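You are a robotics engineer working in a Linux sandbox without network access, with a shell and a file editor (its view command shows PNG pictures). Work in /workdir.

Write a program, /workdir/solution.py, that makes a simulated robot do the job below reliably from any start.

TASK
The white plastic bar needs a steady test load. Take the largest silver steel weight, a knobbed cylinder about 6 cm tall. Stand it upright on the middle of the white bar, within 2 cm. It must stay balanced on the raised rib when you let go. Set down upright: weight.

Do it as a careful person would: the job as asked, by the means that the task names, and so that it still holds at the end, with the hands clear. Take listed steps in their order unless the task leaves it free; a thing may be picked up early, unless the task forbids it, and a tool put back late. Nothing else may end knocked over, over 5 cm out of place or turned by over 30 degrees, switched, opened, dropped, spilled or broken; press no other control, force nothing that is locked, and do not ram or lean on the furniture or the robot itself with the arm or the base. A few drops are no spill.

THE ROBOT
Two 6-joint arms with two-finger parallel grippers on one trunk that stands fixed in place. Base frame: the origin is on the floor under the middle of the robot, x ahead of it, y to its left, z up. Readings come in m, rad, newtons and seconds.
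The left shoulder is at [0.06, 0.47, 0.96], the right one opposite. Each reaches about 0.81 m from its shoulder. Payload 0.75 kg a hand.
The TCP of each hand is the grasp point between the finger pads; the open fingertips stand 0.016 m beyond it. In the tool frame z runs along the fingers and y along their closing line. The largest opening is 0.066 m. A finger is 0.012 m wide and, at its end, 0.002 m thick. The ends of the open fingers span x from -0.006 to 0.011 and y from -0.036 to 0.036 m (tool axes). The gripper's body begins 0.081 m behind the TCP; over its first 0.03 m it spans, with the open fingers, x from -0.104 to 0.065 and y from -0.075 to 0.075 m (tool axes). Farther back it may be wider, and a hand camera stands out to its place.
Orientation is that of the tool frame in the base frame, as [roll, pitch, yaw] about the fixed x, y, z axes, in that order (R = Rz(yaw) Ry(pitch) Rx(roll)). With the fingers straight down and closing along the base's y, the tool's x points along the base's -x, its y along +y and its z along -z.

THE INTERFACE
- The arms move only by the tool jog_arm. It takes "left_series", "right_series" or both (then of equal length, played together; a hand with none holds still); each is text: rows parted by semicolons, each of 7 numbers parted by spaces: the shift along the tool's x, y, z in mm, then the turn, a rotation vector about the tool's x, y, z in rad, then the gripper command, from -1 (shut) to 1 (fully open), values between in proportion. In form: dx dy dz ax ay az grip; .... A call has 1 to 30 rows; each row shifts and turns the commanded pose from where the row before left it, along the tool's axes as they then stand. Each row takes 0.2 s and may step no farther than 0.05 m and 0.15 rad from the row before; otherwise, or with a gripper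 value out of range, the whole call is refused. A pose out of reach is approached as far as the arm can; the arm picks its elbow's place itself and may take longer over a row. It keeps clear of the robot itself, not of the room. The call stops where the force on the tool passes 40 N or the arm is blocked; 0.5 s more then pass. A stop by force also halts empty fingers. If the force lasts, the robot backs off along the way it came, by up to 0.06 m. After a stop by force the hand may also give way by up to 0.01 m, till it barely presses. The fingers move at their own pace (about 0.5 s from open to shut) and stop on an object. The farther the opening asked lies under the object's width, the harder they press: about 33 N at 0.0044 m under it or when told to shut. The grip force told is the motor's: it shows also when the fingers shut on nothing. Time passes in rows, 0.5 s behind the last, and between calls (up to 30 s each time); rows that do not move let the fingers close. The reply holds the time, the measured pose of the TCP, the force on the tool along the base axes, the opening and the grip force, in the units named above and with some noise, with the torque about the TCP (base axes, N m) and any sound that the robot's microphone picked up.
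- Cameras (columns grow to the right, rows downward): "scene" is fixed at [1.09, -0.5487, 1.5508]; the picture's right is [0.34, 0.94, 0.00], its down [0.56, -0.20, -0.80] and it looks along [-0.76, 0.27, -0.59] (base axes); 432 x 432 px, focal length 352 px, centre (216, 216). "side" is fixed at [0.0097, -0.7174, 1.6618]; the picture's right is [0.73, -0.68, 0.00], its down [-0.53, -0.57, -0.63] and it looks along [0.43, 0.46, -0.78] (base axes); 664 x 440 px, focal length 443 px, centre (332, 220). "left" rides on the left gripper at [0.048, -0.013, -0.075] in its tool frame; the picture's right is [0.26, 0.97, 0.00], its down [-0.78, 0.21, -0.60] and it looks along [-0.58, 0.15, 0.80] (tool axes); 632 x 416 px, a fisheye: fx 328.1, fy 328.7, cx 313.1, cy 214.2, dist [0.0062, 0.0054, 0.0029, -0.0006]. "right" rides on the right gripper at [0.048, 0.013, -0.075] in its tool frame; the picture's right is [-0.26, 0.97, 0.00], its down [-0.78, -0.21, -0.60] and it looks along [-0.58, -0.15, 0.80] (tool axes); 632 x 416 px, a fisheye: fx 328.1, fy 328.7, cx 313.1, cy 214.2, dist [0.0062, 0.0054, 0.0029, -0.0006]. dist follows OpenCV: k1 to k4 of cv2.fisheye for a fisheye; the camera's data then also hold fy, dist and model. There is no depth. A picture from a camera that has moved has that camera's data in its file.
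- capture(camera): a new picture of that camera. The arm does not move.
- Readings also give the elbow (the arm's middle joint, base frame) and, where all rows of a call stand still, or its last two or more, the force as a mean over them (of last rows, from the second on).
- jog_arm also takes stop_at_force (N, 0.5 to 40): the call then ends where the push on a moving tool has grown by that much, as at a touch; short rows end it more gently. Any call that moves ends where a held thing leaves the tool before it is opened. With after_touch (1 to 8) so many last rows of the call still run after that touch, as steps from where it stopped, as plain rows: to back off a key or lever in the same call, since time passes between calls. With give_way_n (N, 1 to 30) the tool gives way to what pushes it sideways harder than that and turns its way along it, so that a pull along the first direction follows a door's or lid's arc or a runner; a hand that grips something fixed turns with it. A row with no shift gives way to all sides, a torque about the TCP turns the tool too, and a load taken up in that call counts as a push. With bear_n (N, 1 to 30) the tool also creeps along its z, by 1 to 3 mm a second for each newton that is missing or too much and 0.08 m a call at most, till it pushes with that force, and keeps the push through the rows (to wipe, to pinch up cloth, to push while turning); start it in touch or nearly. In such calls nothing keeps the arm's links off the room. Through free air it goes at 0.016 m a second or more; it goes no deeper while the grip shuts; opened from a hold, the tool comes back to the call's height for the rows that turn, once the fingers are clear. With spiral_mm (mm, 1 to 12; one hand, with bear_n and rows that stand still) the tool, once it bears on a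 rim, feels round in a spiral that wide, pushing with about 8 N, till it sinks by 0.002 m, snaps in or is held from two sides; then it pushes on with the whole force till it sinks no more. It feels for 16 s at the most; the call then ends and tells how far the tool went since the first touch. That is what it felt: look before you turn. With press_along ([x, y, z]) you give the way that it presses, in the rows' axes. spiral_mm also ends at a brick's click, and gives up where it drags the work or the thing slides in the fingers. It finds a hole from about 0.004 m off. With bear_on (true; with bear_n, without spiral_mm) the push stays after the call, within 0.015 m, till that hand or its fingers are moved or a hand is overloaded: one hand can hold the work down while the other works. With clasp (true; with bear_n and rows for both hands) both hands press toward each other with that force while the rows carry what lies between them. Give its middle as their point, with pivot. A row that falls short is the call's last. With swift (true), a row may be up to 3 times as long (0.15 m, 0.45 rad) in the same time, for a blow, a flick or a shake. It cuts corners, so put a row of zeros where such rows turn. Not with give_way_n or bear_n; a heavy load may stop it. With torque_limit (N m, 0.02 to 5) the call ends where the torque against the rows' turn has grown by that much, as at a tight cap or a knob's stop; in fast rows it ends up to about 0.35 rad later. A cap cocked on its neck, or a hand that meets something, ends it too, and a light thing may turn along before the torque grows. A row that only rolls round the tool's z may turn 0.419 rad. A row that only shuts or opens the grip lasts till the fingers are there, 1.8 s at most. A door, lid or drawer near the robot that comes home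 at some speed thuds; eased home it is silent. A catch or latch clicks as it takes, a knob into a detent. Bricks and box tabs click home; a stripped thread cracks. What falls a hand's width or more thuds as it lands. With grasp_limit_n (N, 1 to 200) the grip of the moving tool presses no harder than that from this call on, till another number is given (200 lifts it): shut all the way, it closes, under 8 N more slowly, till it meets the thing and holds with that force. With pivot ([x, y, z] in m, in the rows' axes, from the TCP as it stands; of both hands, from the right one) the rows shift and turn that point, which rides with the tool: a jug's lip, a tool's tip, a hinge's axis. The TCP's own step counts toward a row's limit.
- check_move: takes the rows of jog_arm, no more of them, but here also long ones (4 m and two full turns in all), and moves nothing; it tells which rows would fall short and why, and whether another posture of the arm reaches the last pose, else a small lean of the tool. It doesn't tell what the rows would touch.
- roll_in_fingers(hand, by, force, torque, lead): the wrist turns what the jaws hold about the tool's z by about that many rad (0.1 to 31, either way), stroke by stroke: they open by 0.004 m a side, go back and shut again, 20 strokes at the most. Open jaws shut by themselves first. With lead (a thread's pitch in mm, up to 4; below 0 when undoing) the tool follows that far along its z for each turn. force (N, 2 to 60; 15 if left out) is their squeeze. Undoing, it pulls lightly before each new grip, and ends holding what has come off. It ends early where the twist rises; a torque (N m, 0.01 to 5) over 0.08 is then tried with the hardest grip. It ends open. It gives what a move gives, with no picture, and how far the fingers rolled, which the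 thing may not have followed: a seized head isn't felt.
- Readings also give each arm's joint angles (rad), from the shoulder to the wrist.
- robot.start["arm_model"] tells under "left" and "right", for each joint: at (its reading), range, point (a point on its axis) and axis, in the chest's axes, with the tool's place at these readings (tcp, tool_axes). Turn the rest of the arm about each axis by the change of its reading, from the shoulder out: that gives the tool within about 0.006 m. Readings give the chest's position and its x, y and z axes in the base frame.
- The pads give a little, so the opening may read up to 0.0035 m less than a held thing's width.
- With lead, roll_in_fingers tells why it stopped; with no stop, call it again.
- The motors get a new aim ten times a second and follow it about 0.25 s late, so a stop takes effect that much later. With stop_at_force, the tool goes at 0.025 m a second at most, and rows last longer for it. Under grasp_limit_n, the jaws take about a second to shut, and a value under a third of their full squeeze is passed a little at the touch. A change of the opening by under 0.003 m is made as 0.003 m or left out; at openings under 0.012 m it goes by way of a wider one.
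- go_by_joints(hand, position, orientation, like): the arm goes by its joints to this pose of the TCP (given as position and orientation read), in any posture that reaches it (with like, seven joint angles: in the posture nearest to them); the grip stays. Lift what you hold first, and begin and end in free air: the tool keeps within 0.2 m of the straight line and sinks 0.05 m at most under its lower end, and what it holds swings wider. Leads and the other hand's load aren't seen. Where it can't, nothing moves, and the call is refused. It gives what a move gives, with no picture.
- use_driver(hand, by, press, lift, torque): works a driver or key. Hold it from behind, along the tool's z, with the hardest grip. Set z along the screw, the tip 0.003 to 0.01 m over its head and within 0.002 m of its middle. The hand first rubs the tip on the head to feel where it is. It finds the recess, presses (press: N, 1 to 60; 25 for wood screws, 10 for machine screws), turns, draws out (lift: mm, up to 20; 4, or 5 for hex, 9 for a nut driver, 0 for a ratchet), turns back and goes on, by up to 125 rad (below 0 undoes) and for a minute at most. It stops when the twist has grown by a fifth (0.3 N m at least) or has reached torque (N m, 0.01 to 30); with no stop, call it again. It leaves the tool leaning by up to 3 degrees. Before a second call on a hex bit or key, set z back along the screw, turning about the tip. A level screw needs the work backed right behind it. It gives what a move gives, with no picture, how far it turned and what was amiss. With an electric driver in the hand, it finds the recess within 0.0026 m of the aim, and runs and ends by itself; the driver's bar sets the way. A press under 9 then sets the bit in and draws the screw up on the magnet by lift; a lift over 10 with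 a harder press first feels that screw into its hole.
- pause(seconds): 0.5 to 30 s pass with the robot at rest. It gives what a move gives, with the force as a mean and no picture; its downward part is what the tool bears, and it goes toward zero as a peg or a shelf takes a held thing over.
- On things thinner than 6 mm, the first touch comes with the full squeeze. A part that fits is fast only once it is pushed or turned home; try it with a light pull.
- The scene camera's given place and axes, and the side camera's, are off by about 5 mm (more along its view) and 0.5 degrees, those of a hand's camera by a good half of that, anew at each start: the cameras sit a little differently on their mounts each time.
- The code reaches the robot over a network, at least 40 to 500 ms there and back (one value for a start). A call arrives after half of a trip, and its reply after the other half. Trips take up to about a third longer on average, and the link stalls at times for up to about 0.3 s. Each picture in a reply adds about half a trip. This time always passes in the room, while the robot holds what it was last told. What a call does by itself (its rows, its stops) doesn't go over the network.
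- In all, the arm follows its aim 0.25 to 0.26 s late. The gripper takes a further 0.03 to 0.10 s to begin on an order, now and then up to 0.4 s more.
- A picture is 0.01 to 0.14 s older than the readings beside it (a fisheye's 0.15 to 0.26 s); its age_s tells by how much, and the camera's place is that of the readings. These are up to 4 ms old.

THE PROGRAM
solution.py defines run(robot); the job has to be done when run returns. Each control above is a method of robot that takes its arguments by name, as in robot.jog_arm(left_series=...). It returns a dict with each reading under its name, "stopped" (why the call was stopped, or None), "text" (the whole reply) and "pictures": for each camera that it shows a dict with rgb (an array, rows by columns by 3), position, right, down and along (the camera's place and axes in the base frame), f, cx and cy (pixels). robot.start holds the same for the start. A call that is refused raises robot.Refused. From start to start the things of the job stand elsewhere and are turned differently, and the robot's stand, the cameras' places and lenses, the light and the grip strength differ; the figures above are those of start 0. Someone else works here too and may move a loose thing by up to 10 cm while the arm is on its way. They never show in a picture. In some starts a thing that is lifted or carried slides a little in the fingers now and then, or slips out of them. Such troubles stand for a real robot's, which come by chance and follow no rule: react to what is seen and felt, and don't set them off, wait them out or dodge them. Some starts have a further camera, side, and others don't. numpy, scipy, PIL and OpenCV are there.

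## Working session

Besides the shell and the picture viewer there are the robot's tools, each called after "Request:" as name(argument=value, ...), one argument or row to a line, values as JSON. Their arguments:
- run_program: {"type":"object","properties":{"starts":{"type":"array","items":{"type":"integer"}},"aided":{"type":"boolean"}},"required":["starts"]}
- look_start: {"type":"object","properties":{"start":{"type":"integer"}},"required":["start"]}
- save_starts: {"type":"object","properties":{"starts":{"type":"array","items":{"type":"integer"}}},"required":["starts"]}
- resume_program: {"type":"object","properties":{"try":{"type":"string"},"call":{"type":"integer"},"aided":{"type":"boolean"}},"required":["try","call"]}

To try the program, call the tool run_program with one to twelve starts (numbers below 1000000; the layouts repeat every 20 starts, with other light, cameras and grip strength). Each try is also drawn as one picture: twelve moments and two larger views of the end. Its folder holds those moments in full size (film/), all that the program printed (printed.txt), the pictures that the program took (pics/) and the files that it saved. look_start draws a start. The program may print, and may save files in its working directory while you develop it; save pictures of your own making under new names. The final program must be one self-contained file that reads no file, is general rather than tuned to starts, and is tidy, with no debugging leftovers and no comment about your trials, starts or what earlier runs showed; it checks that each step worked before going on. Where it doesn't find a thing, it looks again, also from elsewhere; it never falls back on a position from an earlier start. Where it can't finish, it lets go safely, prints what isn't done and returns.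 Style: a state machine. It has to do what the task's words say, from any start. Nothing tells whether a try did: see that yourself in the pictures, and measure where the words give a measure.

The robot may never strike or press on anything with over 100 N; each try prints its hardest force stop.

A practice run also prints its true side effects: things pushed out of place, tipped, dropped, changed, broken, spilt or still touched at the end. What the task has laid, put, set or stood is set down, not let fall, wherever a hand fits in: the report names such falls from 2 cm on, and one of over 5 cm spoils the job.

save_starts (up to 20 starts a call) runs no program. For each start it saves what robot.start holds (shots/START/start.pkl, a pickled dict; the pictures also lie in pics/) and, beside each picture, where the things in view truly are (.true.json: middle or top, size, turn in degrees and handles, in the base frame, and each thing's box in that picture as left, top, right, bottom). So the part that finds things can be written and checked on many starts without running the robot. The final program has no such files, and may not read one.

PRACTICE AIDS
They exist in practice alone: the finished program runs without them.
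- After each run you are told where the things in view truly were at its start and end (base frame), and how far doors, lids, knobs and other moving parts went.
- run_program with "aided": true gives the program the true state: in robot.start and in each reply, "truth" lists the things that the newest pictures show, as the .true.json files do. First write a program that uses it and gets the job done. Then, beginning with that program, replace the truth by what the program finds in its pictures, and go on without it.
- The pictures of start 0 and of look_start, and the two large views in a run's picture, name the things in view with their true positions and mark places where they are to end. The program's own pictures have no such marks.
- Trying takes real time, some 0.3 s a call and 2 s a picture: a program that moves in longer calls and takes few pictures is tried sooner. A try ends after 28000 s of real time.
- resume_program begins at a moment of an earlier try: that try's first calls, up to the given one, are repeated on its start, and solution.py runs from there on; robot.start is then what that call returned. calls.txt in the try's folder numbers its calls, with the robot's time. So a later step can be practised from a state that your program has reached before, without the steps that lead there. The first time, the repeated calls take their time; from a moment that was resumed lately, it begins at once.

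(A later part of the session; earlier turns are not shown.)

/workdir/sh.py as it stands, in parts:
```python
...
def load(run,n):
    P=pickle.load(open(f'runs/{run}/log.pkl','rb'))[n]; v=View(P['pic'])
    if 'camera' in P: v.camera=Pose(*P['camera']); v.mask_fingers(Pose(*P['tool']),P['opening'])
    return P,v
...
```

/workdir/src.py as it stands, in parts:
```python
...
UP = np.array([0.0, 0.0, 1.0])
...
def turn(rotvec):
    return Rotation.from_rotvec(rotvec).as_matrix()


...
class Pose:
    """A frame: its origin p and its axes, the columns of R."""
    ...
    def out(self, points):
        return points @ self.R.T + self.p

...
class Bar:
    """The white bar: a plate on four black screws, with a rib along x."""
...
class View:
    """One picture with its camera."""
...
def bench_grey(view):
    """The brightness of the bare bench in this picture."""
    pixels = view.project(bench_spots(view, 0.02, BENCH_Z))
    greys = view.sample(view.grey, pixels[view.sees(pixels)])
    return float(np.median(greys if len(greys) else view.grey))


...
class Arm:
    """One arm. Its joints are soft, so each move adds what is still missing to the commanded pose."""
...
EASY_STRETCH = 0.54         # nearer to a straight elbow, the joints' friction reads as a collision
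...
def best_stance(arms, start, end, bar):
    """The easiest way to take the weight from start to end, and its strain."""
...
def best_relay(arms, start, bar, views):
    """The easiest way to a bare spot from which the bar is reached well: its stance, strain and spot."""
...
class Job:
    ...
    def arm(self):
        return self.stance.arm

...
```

```bash
cd /workdir && cat vis.py && cat tail.py knock.py build.sh lg.py sh.py
```

```text
"""Stands the largest steel test weight upright on the middle of the white bar's rib.

Both things are found by fitting their outlines to the pictures. The arms are soft and their readings are
off, so every fine move is steered by what the hand's camera shows. The job itself is the state machine Job.
"""
import collections
import contextlib
import enum
import itertools

import cv2
import numpy as np
from scipy.spatial.transform import Rotation

UP = np.array([0.0, 0.0, 1.0])
BENCH_Z = 0.80                              # height of the bench top; the fits allow for some centimetres
WORK_AREA = ((0.20, 0.85), (-0.75, 0.75))   # x and y range in which things are sought


# ---------------------------------------------------------------- geometry

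def unit(v):
    return v / np.maximum(np.linalg.norm(v, axis=-1, keepdims=True), 1e-12)


def apart(a, b):
    """The level distance between two points."""
    return float(np.linalg.norm((a - b)[:2]))


def wrapped(angle):
    return (angle + np.pi) % (2 * np.pi) - np.pi


def level(v):
    return v * [1.0, 1.0, 0.0]


def turn(rotvec):
    return Rotation.from_rotvec(rotvec).as_matrix()


def rotvec_of(matrix):
    return Rotation.from_matrix(matrix).as_rotvec()


def angle_between(a, b):
    return float(np.arccos(np.clip(unit(a) @ unit(b), -1, 1)))


def swing(a, b):
    """The smallest rotation that takes direction a to direction b."""
    return turn(unit(np.cross(a, b)) * angle_between(a, b))


def ring(radius, z, count, phase=0.0):
    """Points on a level circle, and the circle's direction at each."""
    t = phase + np.arange(count) * 2 * np.pi / max(count, 1)
    return np.c_[radius * np.cos(t), radius * np.sin(t), np.full(count, z)], np.c_[-np.sin(t), np.cos(t), 0 * t]


def slab(start, way, low, high):
    """Where rays enter and leave the range from low to high."""
    way = np.where(np.abs(way) < 1e-9, 1e-9, way)
    a, b = (low - start) / way, (high - start) / way
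    return np.minimum(a, b), np.maximum(a, b)


class Pose:
    """A frame: its origin p and its axes, the columns of R."""

    def __init__(self, p, R=None):
        self.p = np.array(p, float)
        self.R = np.eye(3) if R is None else np.array(R, float)

    @property
    def axis(self):
        return self.R[:, 2]

    def out(self, points):
        return points @ self.R.T + self.p

    def into(self, points):
        return (points - self.p) @ self.R

    def __matmul__(self, other):
        return Pose(self.out(other.p), self.R @ other.R)

    def inverse(self):
        return Pose(-self.p @ self.R, self.R.T)

    def shifted(self, by):
        return Pose(self.p + by, self.R)

    def turned(self, matrix, about):
        return Pose(about + matrix @ (self.p - about), matrix @ self.R)


# ---------------------------------------------------------------- the two things
# Each has its origin in the middle of its underside and z upward.

class Weight:
    """The large knobbed cylinder."""

    RADIUS, HEIGHT = 0.019, 0.062
    SIZE, CONTRAST, MIDDLE = 0.038, 2.5, np.array([0.0, 0.0, 0.03])
    RIMS = ((0.019, 0.0005), (0.019, 0.047), (0.018, 0.048), (0.01025, 0.048),
            (0.0161, 0.0559), (0.0167, 0.0593))                                      # radius, height
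    WALLS = ((0.019, 0.0005, 0.047), (0.01025, 0.048, 0.0559), (0.0163, 0.0559, 0.0593))  # radius, from, to
    SOLIDS = WALLS + ((0.018, 0.0, 0.048), (0.0117, 0.0593, 0.0607))
    TOP = np.vstack([ring(radius, 0.062, 8)[0] for radius in (0.005, 0.011)])
    AROUND = np.vstack([ring(radius, 0.0, 20)[0] for radius in (0.028, 0.038)])
    BRIGHTER = 1.5

    @classmethod
    def lowest(cls, pose):
        """The height of its lowest point."""
        return pose.p[2] - cls.RADIUS * np.linalg.norm(level(pose.axis))

    @classmethod
    def hides(cls, points, eye, margin):
        way = eye - points
        a = (way[:, :2] ** 2).sum(1) + 1e-12
        b = (points[:, :2] * way[:, :2]).sum(1)
        hidden = np.zeros(len(points), bool)
        for radius, low, high in cls.SOLIDS:
            half = np.sqrt(np.maximum(b * b - a * ((points[:, :2] ** 2).sum(1) - (radius + margin) ** 2), 0))
            near, far = slab(points[:, 2], way[:, 2], low - margin, high + margin)
            hidden |= np.maximum(np.maximum(near, (-b - half) / a), 0) < np.minimum(far, (-b + half) / a)
        return hidden

    @classmethod
    def edges(cls, eye, spacing):
        facing = np.arctan2(eye[1], eye[0])
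        parts = [ring(radius, z, int(2 * np.pi * radius / spacing), facing) for radius, z in cls.RIMS]
        for radius, low, high in cls.WALLS:
            limb = np.arccos(min(1.0, radius / max(np.hypot(eye[0], eye[1]), 1e-6)))
            z = np.arange(low + spacing / 2, high, spacing)[:, None]
            for t in (facing - limb, facing + limb):
                parts.append((ring(radius, 0.0, 1, t)[0] + z * UP, np.tile(UP, (len(z), 1))))
        return np.vstack([p for p, _ in parts]), np.vstack([w for _, w in parts])

    @classmethod
    def colour_match(cls, view, pose, others):
        """Near 1 where the surface is plain grey, as steel that mirrors a grey room is."""
        skin = np.vstack([ring(cls.RADIUS, z, 16)[0] for z in (0.008, 0.018, 0.028, 0.038)] + [cls.TOP])
        colours = view.colours(cls, pose, skin, others)
        if len(colours) < 8:
            return 0.0
        tint = np.ptp(colours / view.cast, axis=1) / (colours.mean(1) + 25)
        return float(np.clip(1.6 - 4.0 * tint.mean(), 0, 1))


class FallenWeight(Weight):
    """The weight on its side, with x upward."""

    TOP = np.array([[0.019 * np.cos(t), 0.019 * np.sin(t), z] for t in (-0.5, 0.0, 0.5) for z in (0.01, 0.025, 0.04)])
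    AROUND = ring(1.0, 1.0, 32)[0][:, ::-1] * [-0.019, 0.04, 0.055] + Weight.MIDDLE


class Bar:
    """The white bar: a plate on four black screws, with a rib along x."""

    HEIGHT, RIB_HALF_WIDTH = 0.037, 0.006
    SIZE, CONTRAST, MIDDLE = 0.068, 8.0, np.array([0.0, 0.0, 0.02])
    SOLIDS = np.array([[[-0.0595, -0.03375, 0.0092], [0.0595, 0.03375, 0.0187]],
                       [[-0.0508, -RIB_HALF_WIDTH, 0.0187], [0.0508, RIB_HALF_WIDTH, HEIGHT]]])
    SCREWS = np.array([[i * 0.0543, j * 0.0285, 0.0187] for i in (-1, 1) for j in (-1, 1)])
    TOP = np.array([[x, y, z] for x in np.linspace(-0.046, 0.046, 9) for y, z in (
        (-0.029, 0.019), (-0.018, 0.019), (0.0, 0.037), (0.018, 0.019), (0.029, 0.019))])
    AROUND = ring(1.0, 0.0, 32)[0] * [0.092, 0.066, 0.0]
    BRIGHTER = 2.4

    @classmethod
    def distance(cls, pose, points):
        """From the bar to the nearest of these points."""
        points = pose.into(points).reshape(-1, 1, 3)
        return float(np.linalg.norm(points - np.clip(points, cls.SOLIDS[:, 0], cls.SOLIDS[:, 1]), axis=2).min())

    @classmethod
    def hides(cls, points, eye, margin):
        hidden = np.zeros(len(points), bool)
        for low, high in cls.SOLIDS:
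            near, far = slab(points, eye - points, low - margin, high + margin)
            hidden |= np.maximum(near.max(1), 0) < far.min(1)
        return hidden

    @classmethod
    def edges(cls, eye, spacing):
        head, around = ring(0.002, 0.0, int(np.clip(0.025 / spacing, 2, 10)))
        parts = [(screw + head, around) for screw in cls.SCREWS]
        for low, high in cls.SOLIDS:
            for axis in range(3):
                count = max(1, int((high[axis] - low[axis]) / spacing))
                along = low[axis] + (np.arange(count) + 0.5) / count * (high[axis] - low[axis])
                for one, other in ((low, low), (low, high), (high, low), (high, high)):
                    line = np.empty((count, 3))
                    line[:, axis], line[:, axis - 1], line[:, axis - 2] = along, one[axis - 1], other[axis - 2]
                    parts.append((line, np.tile(np.eye(3)[axis], (count, 1))))
        return np.vstack([p for p, _ in parts]), np.vstack([w for _, w in parts])

    @classmethod
    def colour_match(cls, view, pose, others):
        """Near 1 where the upper faces are white: all over, or in part if other things may shade them."""
        colours = view.colours(cls, pose, cls.TOP, others)
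        if len(colours) < 3:
            return 0.0
        light = (colours / view.cast).min(1)
        white = np.mean(light > max(0.55 * np.percentile(light, 90), 100))
        return float(min(white * (5 if others else 1), 1.0))


# ---------------------------------------------------------------- pictures

class View:
    """One picture with its camera."""

    PAD = 120

    def __init__(self, picture):
        self.rgb = picture["rgb"].astype(np.float32)
        axes = np.c_[picture["right"], picture["down"], picture["along"]]
        self.camera = Pose(picture["position"], Rotation.from_matrix(axes).as_matrix())
        self.focal = np.array([picture["f"], picture.get("fy", picture["f"])])
        self.centre = np.array([picture["cx"], picture["cy"]]) - 0.5
        self.dist = list(picture["dist"]) if picture.get("model") == "fisheye" else None
        self.on_hand = self.dist is not None    # only the hands carry fisheyes; their poses are less sure
        self.grey = cv2.GaussianBlur(self.rgb.mean(2), (0, 0), 0.6)
        usual = np.median(self.rgb[::4, ::4].reshape(-1, 3), axis=0) + 1
        self.cast = usual / usual.mean()
        self.free = np.zeros(self.grey.shape, np.uint8)
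        self.free[3:-3, 3:-3] = 1
        self.fields = {}

    def mask_fingers(self, tool, opening):
        """Leaves out the pixels that the hand's own fingers cover."""
        for side in (-1, 1):
            tip, root = ([[x, side * (opening / 2 + y), z] for x in xs for y in (0.0005, thick)]
                         for xs, thick, z in (((-0.005, 0.007), 0.003, 0.016), ((-0.025, 0.02), 0.035, -0.05)))
            sections = [np.array(tip) * (1 - t) + np.array(root) * t for t in np.linspace(0, 1, 6)]
            for pair in zip(sections, sections[1:]):
                pixels = np.round(self.project(tool.out(np.vstack(pair)))).astype(np.int32)
                cv2.fillConvexPoly(self.free, cv2.convexHull(pixels), 0)

    def project(self, points):
        q = self.camera.into(points)
        if self.dist is None:
            return q[..., :2] / np.maximum(q[..., 2:], 1e-3) * self.focal + self.centre
        off = np.maximum(np.hypot(q[..., 0], q[..., 1]), 1e-9)
        angle = np.minimum(np.arctan2(off, q[..., 2]), 1.6)
        bent = angle * np.polyval(self.dist[::-1] + [1.0], angle * angle)
        return q[..., :2] * (bent / off)[..., None] * self.focal + self.centre

    def rays(self, pixels):
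        xy = (pixels - self.centre) / self.focal
        if self.dist is None:
            return unit(np.c_[xy, np.ones(len(xy))]) @ self.camera.R.T
        angle = bent = np.maximum(np.linalg.norm(xy, axis=1), 1e-9)
        for _ in range(5):
            angle = bent / np.polyval(self.dist[::-1] + [1.0], angle * angle)
        return np.c_[xy * (np.sin(angle) / bent)[:, None], np.cos(angle)] @ self.camera.R.T

    def pixel_size(self, point):
        return max(np.linalg.norm(point - self.camera.p), 0.05) / self.focal[0]

    @staticmethod
    def sample(image, pixels, mode=cv2.INTER_LINEAR):
        shape = pixels.shape[:-1] + image.shape[2:]
        if not pixels.size:
            return np.zeros(shape, image.dtype)
        return cv2.remap(image, pixels.reshape(len(pixels), -1, 2).astype(np.float32), None, mode).reshape(shape)

    def sees(self, pixels):
        return self.sample(self.free, pixels, cv2.INTER_NEAREST) > 0

    def unhidden(self, model, pose, points, others):
        shown = ~model.hides(points, pose.into(self.camera.p), -0.0003)
        for other, place in others:
            shown &= ~other.hides(place.into(pose.out(points)), place.into(self.camera.p), 0.001)
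        return shown

    def colours(self, model, pose, points, others):
        pixels = self.project(pose.out(points[self.unhidden(model, pose, points, others)]))
        return self.sample(self.rgb, pixels[self.sees(pixels)])

    def outline(self, model, pose, spacing=4.0, others=()):
        """The model's visible edge points, their pixels, and the direction across the edge at each."""
        points, ways = model.edges(pose.into(self.camera.p), spacing * self.pixel_size(pose.p))
        shown = self.unhidden(model, pose, points, others)
        points, ways = pose.out(points[shown]), ways[shown] @ pose.R.T
        pixels = self.project(points)
        along = self.project(points + 1e-4 * ways) - pixels
        return points, pixels, unit(along[:, ::-1] * [-1, 1])

    def field(self, shrink, contrast):
        """The edge directions of the shrunk picture as doubled angles, so that their sign doesn't count."""
        if (shrink, contrast) not in self.fields:
            grey = cv2.GaussianBlur(self.grey, (0, 0), 0.5 * shrink)[::shrink, ::shrink]
            gx, gy = (cv2.Sobel(grey, cv2.CV_32F, *order, scale=1 / 8) for order in ((1, 0), (0, 1)))
            gain = self.free[::shrink, ::shrink] / (gx * gx + gy * gy + contrast ** 2)
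            both = np.dstack([(gx * gx - gy * gy) * gain, 2 * gx * gy * gain])
            self.fields[shrink, contrast] = np.pad(both, ((self.PAD,) * 2, (self.PAD,) * 2, (0, 0)))
        return self.fields[shrink, contrast]

    def nearest_edges(self, pixels, normals, reach, length):
        """For each outline pixel: how far off the likeliest edge lies, and how clear it is (0 to 1)."""
        steps = np.arange(-np.ceil(2 * reach) - 2, np.ceil(2 * reach) + 2.1, 0.5)
        across = pixels[:, None] + steps[:, None] * normals[:, None]
        along = (normals[:, ::-1] * [-1, 1])[:, None]
        profile = sum(self.sample(self.grey, across + k * along) for k in np.linspace(-length, length, 5)) / 5
        slope = np.abs(profile[:, 3:] - profile[:, :-3])
        before, here, after = slope[:, :-2], slope[:, 1:-1], slope[:, 2:]
        offset = steps[2:-3] + 0.25 + 0.25 * (after - before) / np.maximum(2 * here - before - after, 1e-3)
        clearness = here ** 2 / (here ** 2 + 12.0) * ((here >= before) & (here > after))
        merit = clearness * here ** 0.3 * np.exp(-0.5 * (offset / reach) ** 2)
        best = np.arange(len(pixels)), merit.argmax(1)
        return np.clip(offset[best], -3 * reach, 3 * reach), clearness[best]


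# ---------------------------------------------------------------- finding things in a picture

class Match:
    """A pose of a model, how well the picture bears it out (0 to 1), and the share of it that is in view."""

    def __init__(self, pose, score=0.0, seen=0.0):
        self.pose, self.score, self.seen = pose, score, seen


def best_of(matches, fallback=None):
    return max(matches, key=lambda m: m.score, default=Match(fallback))


def shares(pixels, normals):
    """Weights for outline points such that edges which fall on each other in the picture count once."""
    between = pixels[:, None] - pixels
    across = (between * normals[:, None]).sum(2) ** 2
    along = (between ** 2).sum(2) - across
< truncated lines 338-376 >
...field.shape[1::-1])).all(1)
    seen = view.sees(pixels)
    if seen.sum() < 8:
        return []
    cells, (nx, ny) = cells[inside], normals[inside].T
    windows = np.lib.stride_tricks.sliding_window_view(field, (2 * span + 1, 2 * span + 1), (0, 1))
    score = np.einsum("nk,nkij->ij", np.c_[nx * nx - ny * ny, 2 * nx * ny].astype(np.float32),
                      windows[cells[:, 1], cells[:, 0]]) / len(pixels)
    rows, columns = np.nonzero(score >= cv2.dilate(score, np.ones((3, 3))))
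    middle = pixels[seen].mean(0)
    found = []
    for k in np.argsort(-score[rows, columns])[:peaks]:
        before, after = view.rays(np.array([middle, middle + shrink * (np.array([columns[k], rows[k]]) - span)]))
        moved = pose.turned(swing(before, after), view.camera.p)
        found.append(Match(Pose(moved.p, pose.R), float(score[rows[k], columns[k]])))
    return found


def distinct(matches, gap, count):
    """The best matches that lie some way apart from each other."""
    kept = []
    for match in sorted(matches, key=lambda m: -m.score):
        if all(np.linalg.norm(match.pose.p - k.pose.p) + 0.05 * np.linalg.norm(match.pose.R - k.pose.R) > gap
               for k in kept):
            kept.append(match)
            if len(kept) == count:
                break
    return kept


def track(view, model, guess, reach, lean, others=()):
    """Finds a thing that is known to about reach (m) and lean (rad)."""
    middle = guess.out(model.MIDDLE)
    sight, depth = unit(middle - view.camera.p), np.linalg.norm(middle - view.camera.p)
    slack = (reach, lean)
    leans = [np.zeros(3)] + ([s * lean * a for a in np.eye(3) for s in (-1, 1)] if lean > 0.03 else [])
    depths = np.linspace(-reach, reach, 2 * int(np.ceil(reach / (0.04 * depth))) + 1)
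    rough = [m for d in depths for r in leans
             for m in slide(view, model, guess.turned(turn(r), middle).shifted(d * sight), reach, others)]
    rough = [m for r in distinct(rough, 0.002, 8) for m in slide(view, model, r.pose, 0.0, others, 1)]
    best = best_of(fit(view, model, pose, guess, slack, others) for pose in [guess] + [m.pose for m in rough])
    dice = np.random.default_rng(0)
    for _ in range(8):
        shaken = best.pose.turned(turn(dice.normal(0, min(lean, 0.03), 3)), best.pose.out(model.MIDDLE))
        shaken = shaken.shifted(dice.normal(0, 3 * view.pixel_size(middle), 3))
        best = best_of([best, fit(view, model, shaken, guess, slack, others)])
    return best


def bench_spots(view, step, z):
    """Points of a grid over the bench that the picture shows from above."""
    (x0, x1), (y0, y1) = WORK_AREA
    spots = np.array([[x, y, z] for x in np.arange(x0, x1, step) for y in np.arange(y0, y1, step)])
    pixels = view.project(spots + 0.03 * UP)
    height, width = view.grey.shape
    shown = ((pixels > 0) & (pixels < [width, height])).all(1)
    return spots[shown & (unit(view.camera.p - spots)[:, 2] > 0.2)]


def onto_level(view, model, pose, z):
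    """The pose moved along the line of sight until its origin lies at height z."""
    sight = pose.out(model.MIDDLE) - view.camera.p
    return pose.shifted(sight * (z - pose.p[2]) / min(sight[2], -1e-3))


def bench_grey(view):
    """The brightness of the bare bench in this picture."""
    pixels = view.project(bench_spots(view, 0.02, BENCH_Z))
    greys = view.sample(view.grey, pixels[view.sees(pixels)])
    return float(np.median(greys if len(greys) else view.grey))


def stands_out(view, model, pose, bench):
    """Near 1 for a thing that has bare bench around it and a top that is brighter than the bench."""
    around, top = (view.colours(model, pose, points, ()).mean(1) for points in (model.AROUND, model.TOP))
    if len(around) < 6 or len(top) < 3:
        return 0.0
    bare = np.mean((np.abs(around - np.median(around)) < 0.3 * bench) & (around < 1.9 * bench))
    brighter = np.percentile(top, 70) / max(np.median(around), 10)
    return float(np.clip(0.3 + bare, 0, 1) * np.clip(brighter / model.BRIGHTER, 0, 1))


def seek(view, model, seeds, reach, count=10):
    """Tries the model near each seed pose and gives the fitted matches, best first."""
    bench = bench_grey(view)
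    rough = []
    for seed in seeds:
        for match in slide(view, model, seed, reach):
            match.pose = onto_level(view, model, match.pose, seed.p[2])
            if np.linalg.norm(match.pose.p - seed.p) < 1.5 * reach:
                match.score *= stands_out(view, model, match.pose, bench)
                rough.append(match)
    slack = (0.015, 0.07) if view.on_hand else (0.005, 0.015)
    fits = [fit(view, model, m.pose, m.pose, slack) for m in distinct(rough, 0.012, 2 * count)]
    if view.on_hand:
        fits = [track(view, model, m.pose, 0.012, 0.06) for m in distinct(fits, 0.03, 3)]
    for match in fits:
        match.score *= stands_out(view, model, match.pose, bench)
    return distinct([m for m in fits if m.seen > 0.5], 0.03, count)


def levels(view):
    """Heights at which the bench may seem to lie in this picture."""
    return [BENCH_Z - 0.018, BENCH_Z, BENCH_Z + 0.018] if view.on_hand else [BENCH_Z]


def seek_weight(view):
    return seek(view, Weight, [Pose(spot) for z in levels(view) for spot in bench_spots(view, 0.045, z)], 0.035)


def seek_fallen_weight(view, near):
    """Tries the weight on its side, turned every way, around the place where it was last seen."""
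    turns = [turn(yaw * UP) @ turn([0.0, -np.pi / 2, 0.0]) for yaw in np.arange(16) * np.pi / 8]
    spots = [spot for z in levels(view) for spot in bench_spots(view, 0.05, z + Weight.RADIUS)]
    seeds = [Pose(spot - R @ Weight.MIDDLE, R) for spot in spots if apart(spot, near) < 0.25 for R in turns]
    return seek(view, FallenWeight, seeds, 0.035)


def seek_bar(view):
    """Tries the bar, turned every way, on each white patch of about its size."""
    light = cv2.GaussianBlur((view.rgb / view.cast).min(2), (0, 0), 1.0)
    patches = []
    for white in (110, 150, 190):
        _, _, stats, middles = cv2.connectedComponentsWithStats((light > white).astype(np.uint8))
        for area, ray in zip(stats[1:, cv2.CC_STAT_AREA], view.rays(middles[1:])):
            if ray[2] < -0.2:
                spot = view.camera.p + ray * (BENCH_Z + 0.02 - view.camera.p[2]) / ray[2]
                size = area * view.pixel_size(spot) ** 2 / (0.008 * -ray[2] + 0.002)
                within = all(low < c < high for c, (low, high) in zip(spot, WORK_AREA))
                if within and 0.3 < size < 2.0 and all(np.linalg.norm(spot - p) > 0.015 for p in patches):
                    patches.append(spot)
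    seeds = [onto_level(view, Bar, Pose(spot - Bar.MIDDLE, turn(yaw * UP)), z)
             for spot in patches for z in levels(view) for yaw in np.arange(18) * np.pi / 18]
    return seek(view, Bar, seeds, 0.025)


# ==== practice logging
import pickle as _pk, time as _tm
_T=[];_P=[];_S={}
def _o(*a): _T.append(' '.join(map(str,a)))
def _mm(v): return (np.asarray(v)*1000).round(1).tolist()
class _Robot:
    def __init__(s,r): s.r=r; s.start=r.start; s.Refused=r.Refused; s.truth(r.start)
    def truth(s,rep):
        for t in rep.get('truth') or []:
            if t['name']=='500 g test weight': _S['w']=np.array(t['centre']);_S['t']=t.get('tilt')
            if t['name']=='white bar': _S['b']=np.array(t['centre']);_S['y']=t.get('yaw')
    def capture(s,camera):
        rep=s.r.capture(camera=camera); s.truth(rep); _S['n']=_S.get('n',0)+1
        _P.append(dict(cam=camera,pic=rep['pictures'][camera],truth=rep.get('truth'),calls=[]))
        _o('  pic',len(_P)-1,camera,'call',_S['n'],*(['TRUE w',_S['w'],'tilt',_S['t'],'w-seat',((_S['w']-_S['b'])*1000-[0,0,50]).round().tolist(),'bar',_S['b'],_S['y']] if rep.get('truth') else []))
        return rep
    def __getattr__(s,n):
        f=getattr(s.r,n)
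        def g(**k):
            rep=f(**k); _S['n']=_S.get('n',0)+1; _S['rep']=rep
            for l in rep.get('text','').split('\n'):
                if 'reach' in l or 'sound' in l or 'heard' in l or 'stopped' in l or 'thud' in l: _o('  !!',l)
            return rep
        return g
def _wrap(owner,name,after):
    f=owner[name] if isinstance(owner,dict) else getattr(owner,name)
    def g(*a,**k):
        r=None
        try:
            r=f(*a,**k); return r
        finally: after(r,*a,**k)
    if isinstance(owner,dict): owner[name]=g
    else: setattr(owner,name,g)
def _moved(r,a,goal,*x):
    rep=_S['rep']; s,b=a.stretch(a.reading),a.joints[5]
    _o('  move',a.side[0],'t',rep['clock'],'at',a.reading.p.round(3).tolist(),'miss',_mm(a.reading.p-goal.p),'lead',_mm(a.aim.p-a.reading.p),'rot',np.degrees(rotvec_of(a.pose.R@goal.R.T)).round(1).tolist(),'st %.3f bend %.0f'%(s,np.degrees(b)),'F',np.round(rep[a.side+'_contact_force']).tolist(),'w',a.opening,'j',np.round(rep[a.side+'_joint angles'][4:],2).tolist())
_wrap(Arm,'move',_moved)
_wrap(Arm,'set_grip',lambda r,a,o:_o('  grip',round(o,4),'->',a.opening,_S['rep'][a.side+'_grip_force']))
def _looked(v,a):
    _P[-1].update(camera=(v.camera.p,v.camera.R),tool=(a.pose.p,a.pose.R),opening=a.opening); v.n=len(_P)-1
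_wrap(Arm,'look',_looked)
def _tracked(m,view,model,guess,reach,lean,others=()):
    if _S.get('seek'): return
    _o('    track',model.__name__,'reach %.3f lean %.2f score %.2f seen %.2f'%(reach,lean,m.score,m.seen),'shift',_mm(m.pose.p-guess.p),'turn %.1f'%np.degrees(angle_between(m.pose.axis,guess.axis)))
    if hasattr(view,'n'): _P[view.n]['calls'].append((model.__name__,(guess.p,guess.R),reach,lean,(m.pose.p,m.pose.R),m.score))
_wrap(globals(),'track',_tracked)
def _seekwrap(f):
    def g(view,model,*a,**k):
        _S['seek']=1; r=f(view,model,*a,**k); _S['seek']=0
        _o('    seek',model.__name__,[(round(m.score,2),m.pose.p.round(3).tolist()) for m in r[:3]]); return r
    return g
seek=_seekwrap(seek)
def _barseen(r,j,view):
    if r: _o('    rel',_mm(j.bar.into(j.weight.out(Weight.MIDDLE))-[0,0,.067]),'tilt %.1f'%np.degrees(angle_between(j.weight.axis,UP)),'trim',np.degrees(rotvec_of(j.arm.trim)).round(1).tolist())
_wrap(Job,'see_bar',_barseen)
_wrap(Job,'see_held_weight',lambda r,j,v:r and _o('    held',_mm(j.held.out(0.035*UP)),'axis',j.held.axis.round(3).tolist()))
_SEQ=[]
def _state(r,j,n=None):
    _SEQ.append(n); x=''
    if n=='plan' and isinstance(j.stance,Righting): s=j.stance; x='%s lean %.0f roll %.1f flip %d yaw %.0f spot %s'%(j.arm.side,np.degrees(s.lean),s.roll,s.flip,np.degrees(s.yaw),s.spot.round(3)); _SEQ[-1]+='(%s lean%.0f)'%(j.arm.side[0],np.degrees(s.lean))
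    elif n=='plan': x='%s pitch %.0f swerve %.0f stop %s'%(j.arm.side,np.degrees(j.stance.pitch),np.degrees(j.stance.swerve),None if j.stopover is None else j.stopover.round(3)); _SEQ[-1]+='(%s%.0f/%.0f%s)'%(j.arm.side[0],np.degrees(j.stance.pitch),np.degrees(j.stance.swerve),'' if j.stopover is None else ' relay')
    _o('STATE',n,'->',r,x)
for _s in State:
    if hasattr(Job,_s.name.lower()) : _wrap(Job,_s.name.lower(),lambda r,j,n=_s.name.lower():_state(r,j,n))
def run(robot):
    try: Job(_Robot(robot)).run()
    finally:
        open('out.txt','w').write('\n'.join(_T)); _pk.dump(_P,open('log.pkl','wb')); print(' '.join(_SEQ))

# ==== practice only: lay the weight over after the first grasp
_carry=Job.carry
def _knock(j):
    if _S.get('knocked'): return _carry(j)
    _S['knocked']=1
    rng=np.random.default_rng(int(j.robot.start['pictures']['scene']['rgb'].sum()))
    a=j.arm; j.lift_to(0.035)
    j.carry_to(j.weight.p+level(j.bar.p-j.weight.p)*rng.uniform(0,.3)-[rng.uniform(0,.05),0,0])
    for _ in range(200):
        th=rng.uniform(0,2*np.pi); d=np.array([np.cos(th),np.sin(th),0])
        g=Pose(a.pose.p,turn(np.cross(UP,d)*0.8)@a.pose.R); low=Pose(np.r_[g.p[:2],.845],g.R)
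        if all(a.stretch(p)<.57 and a.wrist_allows(p) for p in a.path(a.pose,g,.05,.1)) and low.out(GRIPPER)[:,2].min()>.803: break
    print('knock toward %.0f'%np.degrees(th))
    a.move(g); a.shift((.848-a.pose.p[2])*UP); a.shift((.848-a.pose.p[2])*UP); a.set_grip(Arm.OPEN); a.shift(-0.05*a.pose.axis+0.04*UP)
    return State.RECOVER
Job.carry=_knock
#!/bin/sh
cd /workdir; cat vis.py job.py > src.py
if [ "$1" = final ]; then cp src.py solution.py; elif [ -n "$1" ]; then cat src.py tail.py $1.py > solution.py; else cat src.py tail.py > solution.py; fi
python3 -c "import solution"
import sys,re
# compact view of a practice log: lg.py run first last
L=open(f'runs/{sys.argv[1]}/out.txt').read().split('\n'); out=[]; cur=''
for l in L:
    l=l.replace('.0,',',').replace('.0]',']').replace(', ',',')
    s=l.strip()
    if s.startswith('move'):
        m=re.match(r'move (\w) t (\S+) at (\S+) miss (\S+) lead (\S+) rot (\S+) st (\S+) bend (\S+) F (\S+) w (\S+)',s)
        r=lambda x:'['+','.join('%.0f'%float(v) for v in x[1:-1].split(','))+']'
        out.append(f"{m[1]} {m[3]} miss{r(m[4])} lead{r(m[5])} rot{r(m[6])} F{m[9]}")
    elif s.startswith('pic'):
        m=re.match(r'pic (\d+) (\w+) call (\d+)(?: TRUE w .* tilt (\S+) w-seat (\S+) bar)?',s)
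        t=f" | p{m[1]}c{m[3]}"+('' if m[2] in('left','right') else m[2])+(f" T{m[5]}{m[4]}°" if m[4] else '')
        if out and '|' not in out[-1] and not out[-1].startswith('STATE'): out[-1]+=t
        else: out.append(t)
    elif s.startswith('track'):
        m=re.match(r'track (\w)\w+ reach (\S+) lean \S+ score (\S+) seen (\S+) shift (\S+)',s)
        out[-1]+=f" {m[1]}{m[3][1:]}"+(f"/{m[4][1:]}" if m[1]=='B' else '')+f"~{max(abs(float(v)) for v in m[5][1:-1].split(',')):.0f}"
    elif s.startswith('held'): 
        m=re.match(r'held (\S+)',s); out[-1]+=' h'+'['+','.join('%.0f'%float(v) for v in m[1][1:-1].split(','))+']'
    elif s.startswith('rel'): m=re.match(r'rel (\S+) tilt (\S+)',s); out[-1]+=f" rel{m[1]}{m[2]}°"
    elif s.startswith('seek'): out.append('  '+s[:s.find('])',s.find('])')+2)+2])
    else: out.append(s)
a=int(sys.argv[2]) if len(sys.argv)>2 else 0; b=int(sys.argv[3]) if len(sys.argv)>3 else 999
for i,l in enumerate(out):
    if a<=i<b or (a<0 and i>=len(out)+a): print(i,l)
from src import *; from dev import *
import sys
def load(run,n):
    P=pickle.load(open(f'runs/{run}/log.pkl','rb'))[n]; v=View(P['pic'])
    if 'camera' in P: v.camera=Pose(*P['camera']); v.mask_fingers(Pose(*P['tool']),P['opening'])
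    return P,v
if __name__=='__main__':
    ims=[];lab=[]
    for a in sys.argv[1:]:
        run,ns=a.split(':')
        for n in ns.split(','):
            P,v=load(run,int(n)); im=(255*(v.rgb[...,::-1]/255)**.75).astype(np.uint8).copy(); best={}
            for name,g,r,l,p,s in P['calls']:
                if s>=best.get(name,(0,))[0]: best[name]=(s,Pose(*p))
            for name,(s,p) in best.items():
                for q in v.outline(globals()[name],p,7)[1]: cv2.circle(im,tuple(np.round(q*16).astype(int)),12,(0,0,255),-1,cv2.LINE_AA,4)
            ims.append(im[::-1,::-1].copy() if 'camera' in P else im); lab.append(f'{run} {n} '+' '.join('%s %.2f'%(k[0],x[0]) for k,x in best.items()))
    mont(ims,'v/sh.png',min(3,len(ims)) if len(ims)!=4 else 2,1,lab)
```

```bash
cd /workdir && sed -n 305,410p job.py
```

```text
    def strain(self, weight, bar):
        grasp, *onward = self.tools(weight)
        if onward:
            lengthwise = abs(self.turning(weight) @ weight.axis @ unit(level(self.spot - self.arm.shoulder)))
            if lengthwise > 0.5 or not clears_bench(onward[0], bar):
                return np.inf
            lifted = [Pose(np.r_[pose.p[:2], bar.p[2] + TURNING_HEIGHT], pose.R) for pose in (grasp, onward[0])]
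            onward += self.arm.path(*lifted, 0.05, 0.2)
        return strain_of(self.arm, grasp, onward, bar)

    def cost(self, weight, bar, views):
        """Low for an easy reach, a short way and bare bench under the low parts of the gripper."""
        tools = self.tools(weight)
        heels = [heel for tool in tools for heel in tool.out(HEELS) if heel[2] < bar.p[2] + 0.08]
        unsure = sum(not is_bare(views, np.r_[heel[:2], bar.p[2]], 0.05) for heel in heels)
        return (max(self.strain(weight, bar), 0.51) + 0.025 * unsure + 0.04 * (not self.stands_up)
                + 0.03 * abs(self.roll) + 0.005 * abs(self.yaw) + 0.05 * apart(tools[0].p, tools[-1].p))


def best_righting(arms, weight, bar, views):
    """The easiest way to deal with a fallen weight, and its strain."""
    grasps = [Righting(*choice) for choice in itertools.product(
        arms, np.radians(range(-50, 51, 10)), (0.0, -0.2, 0.2), (1, -1))]
    ways = []
    for first in sorted(grasps, key=lambda way: way.cost(weight, bar, views))[:6]:
        spots = [first.arm.place(bearing, reach, bar.p[2])
                 for reach in (0.33, 0.38, 0.43) for bearing in np.arange(-1.2, 1.3, 0.15)]
        spots = [spot for spot in spots if apart(spot, bar.p) > 0.18 and is_bare(views, spot, 0.06)]
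        ways += [Righting(first.arm, first.lean, first.roll, first.flip, spot, yaw)
                 for spot in sorted(spots, key=lambda spot: apart(spot, weight.p))[:8]
                 for yaw in np.radians(range(-120, 121, 30))]
    best = min(ways, key=lambda way: way.cost(weight, bar, views), default=None)
    return best, np.inf if best is None else best.strain(weight, bar)


# ---------------------------------------------------------------- the job

class State(enum.Enum):
    SURVEY = "find the weight and the bar"
    PLAN = "choose an arm"
    APPROACH = "bring the fingers round the weight"
    GRASP = "grip the weight"
    CARRY = "carry the weight"
    ALIGN = "bring the weight over the bar"
    LOWER = "lower the weight onto the rib"
    RELEASE = "let go of the weight"
    CHECK = "see that the weight stays on the rib"
    TURN_UP = "turn the fallen weight"
    PUT_BACK = "take the weight away from the bar"
    SET_ASIDE = "set the weight down on the bench"
    RECOVER = "get the hand clear"
    DONE = "done"
    GIVE_UP = "give up"


class Job:
    """The state machine: each state is the method of its name, which gives the next state."""

    VISITS = 16     # to any one state, at the most

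    def __init__(self, robot):
        self.robot = robot
        self.arms = [Arm(robot, "left"), Arm(robot, "right")]
        self.fixed_cameras = [name for name in robot.start["pictures"] if name not in ("left", "right")]
        self.stance = Stance(self.arms[0])
        self.weight = self.bar = None
        self.held = None            # the weight's pose in the tool frame
        self.origin = None          # the weight's pose before it was picked up
        self.stopover = None        # where the weight is left for the other arm
        self.bar_doubt = 0.03
        self.setbacks = 0           # since the weight was picked up

    @property
    def arm(self):
        return self.stance.arm

    @property
    def seat(self):
        return self.bar.out(Bar.HEIGHT * UP)

    @property
    def clearance(self):
        """Of the weight over the bench."""
        return Weight.lowest(self.weight) - Weight.lowest(self.origin)

    @property
    def grips_body(self):
        return self.arm.holds and -0.0045 < self.arm.opening - 2 * Weight.RADIUS < 0.002

    def run(self):
        state, visits = State.SURVEY, collections.Counter()
        while state not in (State.DONE, State.GIVE_UP):
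            visits[state] += 1
            if visits[state] > self.VISITS:
                print(f"Tried too often to {state.value}.")
                break
            try:
                state = getattr(self, state.name.lower())()
            except (Hindered, self.robot.Refused) as reason:
                print(f"Hindered while trying to {state.value}: {reason}")
                state = State.RECOVER
        self.finish(state is State.DONE)

    def finish(self, done):
        """Leaves nothing in the fingers and the hand clear, and says how things stand."""
        for step in (self.put_back, self.set_aside, self.set_aside):
```

```bash
cd /workdir && sed -n 335,380p vis.py; cat p4.py; cat p2.py; ls runs | tail
```

```text
    between = pixels[:, None] - pixels
    across = (between * normals[:, None]).sum(2) ** 2
    along = (between ** 2).sum(2) - across
    return 1 / (np.exp(-across / 4.5 - along / 18) * (normals @ normals.T) ** 2 + 1e-9).sum(1)


def fit(view, model, pose, anchor, slack, others=()):
    """Pulls the model's outline onto the picture's edges. The pose is tied to anchor by slack (m, rad)."""
    stiffness = np.repeat(np.array(slack, float) ** -2, 3)
    length = np.clip(0.05 * model.SIZE / view.pixel_size(pose.p), 1.5, 3.0)
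    for reach in (4, 3, 2, 2, 1.5, 1, 1):
        points, pixels, normals = view.outline(model, pose, others=others)
        seen = view.sees(pixels)
        if seen.sum() < 12:
            return Match(pose)
        points, pixels, normals = points[seen], pixels[seen], normals[seen]
        offset, clearness = view.nearest_edges(pixels, normals, reach, length)
        middle = pose.out(model.MIDDLE)
        motions = np.array([np.broadcast_to(a, points.shape) for a in np.eye(3)]
                           + [np.cross(a, points - middle) for a in np.eye(3)])
        jacobian = ((view.project(points + 1e-5 * motions) - pixels) * normals).sum(2).T / 1e-5
        strayed = np.r_[middle - anchor.out(model.MIDDLE), rotvec_of(pose.R @ anchor.R.T)]
        step = np.zeros(6)
        for _ in range(4):
            trust = clearness / (1 + ((offset - jacobian @ step) / (0.6 * reach)) ** 2) ** 2
            step = np.linalg.solve(jacobian.T @ (jacobian * trust[:, None]) + np.diag(stiffness),
                                   jacobian.T @ (trust * offset) - stiffness * strayed)
        pose = pose.turned(turn(step[3:]), middle).shifted(step[:3])
    share = shares(pixels, normals)
    on_edges = np.sum(share * clearness * np.exp(-0.5 * ((offset - jacobian @ step) / 0.7) ** 2)) / (share.sum() + 3)
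    return Match(pose, float(on_edges) * model.colour_match(view, pose, others), float(seen.mean()))


def slide(view, model, pose, reach, others=(), peaks=2):
    """Slides the model's outline over the picture by up to reach (m) and gives the best places."""
    pixel = view.pixel_size(pose.p)
    shrink = int(np.clip(round(model.SIZE / pixel / 35), 1, 6))
    span = int(np.clip(reach / pixel / shrink, 2, view.PAD // 2 - 1))
    _, pixels, normals = view.outline(model, pose, 2.5 * shrink, others)
    field = view.field(shrink, model.CONTRAST)
    cells = np.round(pixels / shrink).astype(int) + view.PAD - span
    inside = ((cells >= 0) & (cells + 2 * span < field.shape[1::-1])).all(1)
    seen = view.sees(pixels)
    if seen.sum() < 8:
        return []
    cells, (nx, ny) = cells[inside], normals[inside].T
from src import *
import pickle,time
class R: pass
r=R(); r.start=pickle.load(open('shots/3/start.pkl','rb')); arms=[Arm(r,'left'),Arm(r,'right')]
views=[(v,bench_grey(v)) for v in (View(p) for k,p in r.start['pictures'].items())]
for b in ((.45,.08),(.55,.13)):
  bar=Pose([*b,.8],turn(np.pi/2*UP))
  for d in ((-.02,-.2),(0,-.08),(-.03,-.08),(.03,-.085),(-.055,-.03),(-.055,.03),(-.02,-.1),(.06,-.05)):
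    t=time.time(); w=bar.p+[*d,0]; s,st=best_stance(arms,w,bar.out(Bar.HEIGHT*UP),bar); spot=None
    if st>EASY_STRETCH:
        rl=best_relay(arms,w,bar,views)
        if rl[1]<st: s,st,spot=rl
    print(b,d,s.arm.side,np.degrees([s.pitch,s.swerve]).round(),s.height,'%.3f room %.3f'%(st,Bar.distance(bar,s.tool(w).out(GRIPPER))),spot is not None and spot.round(2),'%.1fs'%(time.time()-t))
from src import *
import pickle,sys,time
class R: pass
for n,b in ((11,(.55,.13)),(3,(.45,.08))):
    r=R(); r.start=pickle.load(open(f'shots/{n}/start.pkl','rb')); arms=[Arm(r,'left'),Arm(r,'right')]
    views=[(v,bench_grey(v)) for v in (View(p) for k,p in r.start['pictures'].items())]
    bar=Pose([*b,.8],turn(np.pi/2*UP)); print(n,len(views))
    for d in ((-.02,-.2),(.03,-.13),(-.1,-.12),(-.08,0),(.07,0),(-.05,-.3)):
        out=[];t=time.time()
        for yaw in range(0,360,45):
            Rm=turn(np.radians(yaw)*UP)@turn([0,-np.pi/2,0]); w=Pose(bar.p+[*d,.019]-Rm@Weight.MIDDLE,Rm)
            s,st=best_righting(arms,w,bar,views)
            out.append('-' if s is None else '%s%+.0f/%.0f:%.2f(%.2f,%.2f)'%(s.arm.side[0],np.degrees(s.lean),np.degrees(s.yaw),st,*s.spot[:2]))
        print(d,' '.join(out),'%.1fs'%((time.time()-t)/8))
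012_start102
012_start103
012_start104
012_start105
012_start107
012_start108
013_start103
014_start1
014_start5
014_start7
```

```bash
cd /workdir && export OMP_NUM_THREADS=1 && cat > p5.py <<'E'
from src import *
import pickle,time,json,glob
class R: pass
for n in range(20):
    r=R(); r.start=pickle.load(open(f'shots/{n}/start.pkl','rb')); arms=[Arm(r,'left'),Arm(r,'right')]
    views=[(v,bench_grey(v)) for v in (View(p) for k,p in r.start['pictures'].items())]
    T={}
    for f in glob.glob(f'shots/{n}/pics/*.true.json'):
        d=json.load(open(f)); d=d if isinstance(d,list) else d.get('things',d)
        for t in d: T[t['name']]=t
    b=np.array(T['white bar']['centre']); w=np.array(T['500 g test weight']['centre'])
    bar=Pose([*b[:2],.8],turn(np.pi/2*UP)); w=np.r_[w[:2],.8]
    t=time.time(); s,st=best_stance(arms,w,bar.out(Bar.HEIGHT*UP),bar); spot=None; st0=st
    if st>EASY_STRETCH:
        rl=best_relay(arms,w,bar,views)
        if rl[1]<st: s,st,spot=rl
    print(n,b.round(2),w.round(2),s.arm.side,np.degrees([s.pitch,s.swerve]).round(),'%.3f %.3f'%(st0,st),spot is not None and spot.round(2),'%.1fs'%(time.time()-t))
E
python3 p5.py
```

```text
0 [0.55 0.08 0.82] [ 0.53 -0.12  0.8 ] right [40.  0.] inf 0.496 [0.46 0.   0.8 ] 0.8s
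1 [0.45 0.08 0.82] [ 0.43 -0.12  0.8 ] right [ 50. -12.] 0.529 0.529 False 0.0s
2 [0.45 0.08 0.82] [ 0.43 -0.12  0.8 ] right [50. 12.] 0.529 0.529 False 0.1s
3 [0.45 0.08 0.82] [ 0.43 -0.12  0.8 ] right [ 50. -12.] 0.529 0.529 False 0.1s
4 [0.45 0.08 0.82] [ 0.43 -0.12  0.8 ] right [ 50. -12.] 0.529 0.529 False 0.0s
5 [0.45 0.03 0.82] [ 0.43 -0.17  0.8 ] right [ 50. -12.] 0.489 0.489 False 0.0s
6 [0.45 0.08 0.82] [ 0.43 -0.12  0.8 ] right [ 50. -12.] 0.528 0.528 False 0.1s
7 [0.5  0.13 0.82] [ 0.48 -0.07  0.8 ] right [40.  0.] 0.565 0.500 [ 0.45 -0.01  0.8 ] 1.6s
8 [0.5  0.13 0.82] [ 0.48 -0.07  0.8 ] right [40.  0.] 0.565 0.497 [0.42 0.   0.8 ] 1.1s
9 [0.45 0.08 0.82] [ 0.43 -0.12  0.8 ] right [ 50. -12.] 0.528 0.528 False 0.1s
10 [0.45 0.08 0.82] [ 0.43 -0.12  0.8 ] right [ 50. -12.] 0.528 0.528 False 0.1s
11 [0.55 0.13 0.82] [ 0.53 -0.07  0.8 ] right [ 50. -12.] 0.605 0.499 [0.45 0.02 0.8 ] 1.1s
12 [0.5  0.08 0.82] [ 0.48 -0.12  0.8 ] right [35.  0.] 0.558 0.485 [ 0.42 -0.01  0.8 ] 1.3s
13 [0.5  0.13 0.82] [ 0.48 -0.07  0.8 ] right [ 45. -12.] 0.565 0.492 [0.42 0.04 0.8 ] 1.6s
14 [ 0.55 -0.02  0.82] [ 0.53 -0.22  0.8 ] right [ 50. -12.] 0.520 0.520 False 0.0s
15 [0.45 0.13 0.82] [ 0.43 -0.07  0.8 ] left [ 50. -12.] 0.536 0.536 False 0.0s
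16 [0.45 0.13 0.82] [ 0.43 -0.07  0.8 ] left [ 50. -12.] 0.536 0.536 False 0.0s
17 [0.45 0.08 0.82] [ 0.43 -0.12  0.8 ] right [ 50. -12.] 0.529 0.529 False 0.0s
18 [0.45 0.18 0.82] [ 0.43 -0.02  0.8 ] left [ 50. -12.] 0.496 0.496 False 0.0s
19 [0.45 0.08 0.82] [ 0.43 -0.12  0.8 ] right [ 50. -12.] 0.529 0.529 False 0.1s
```

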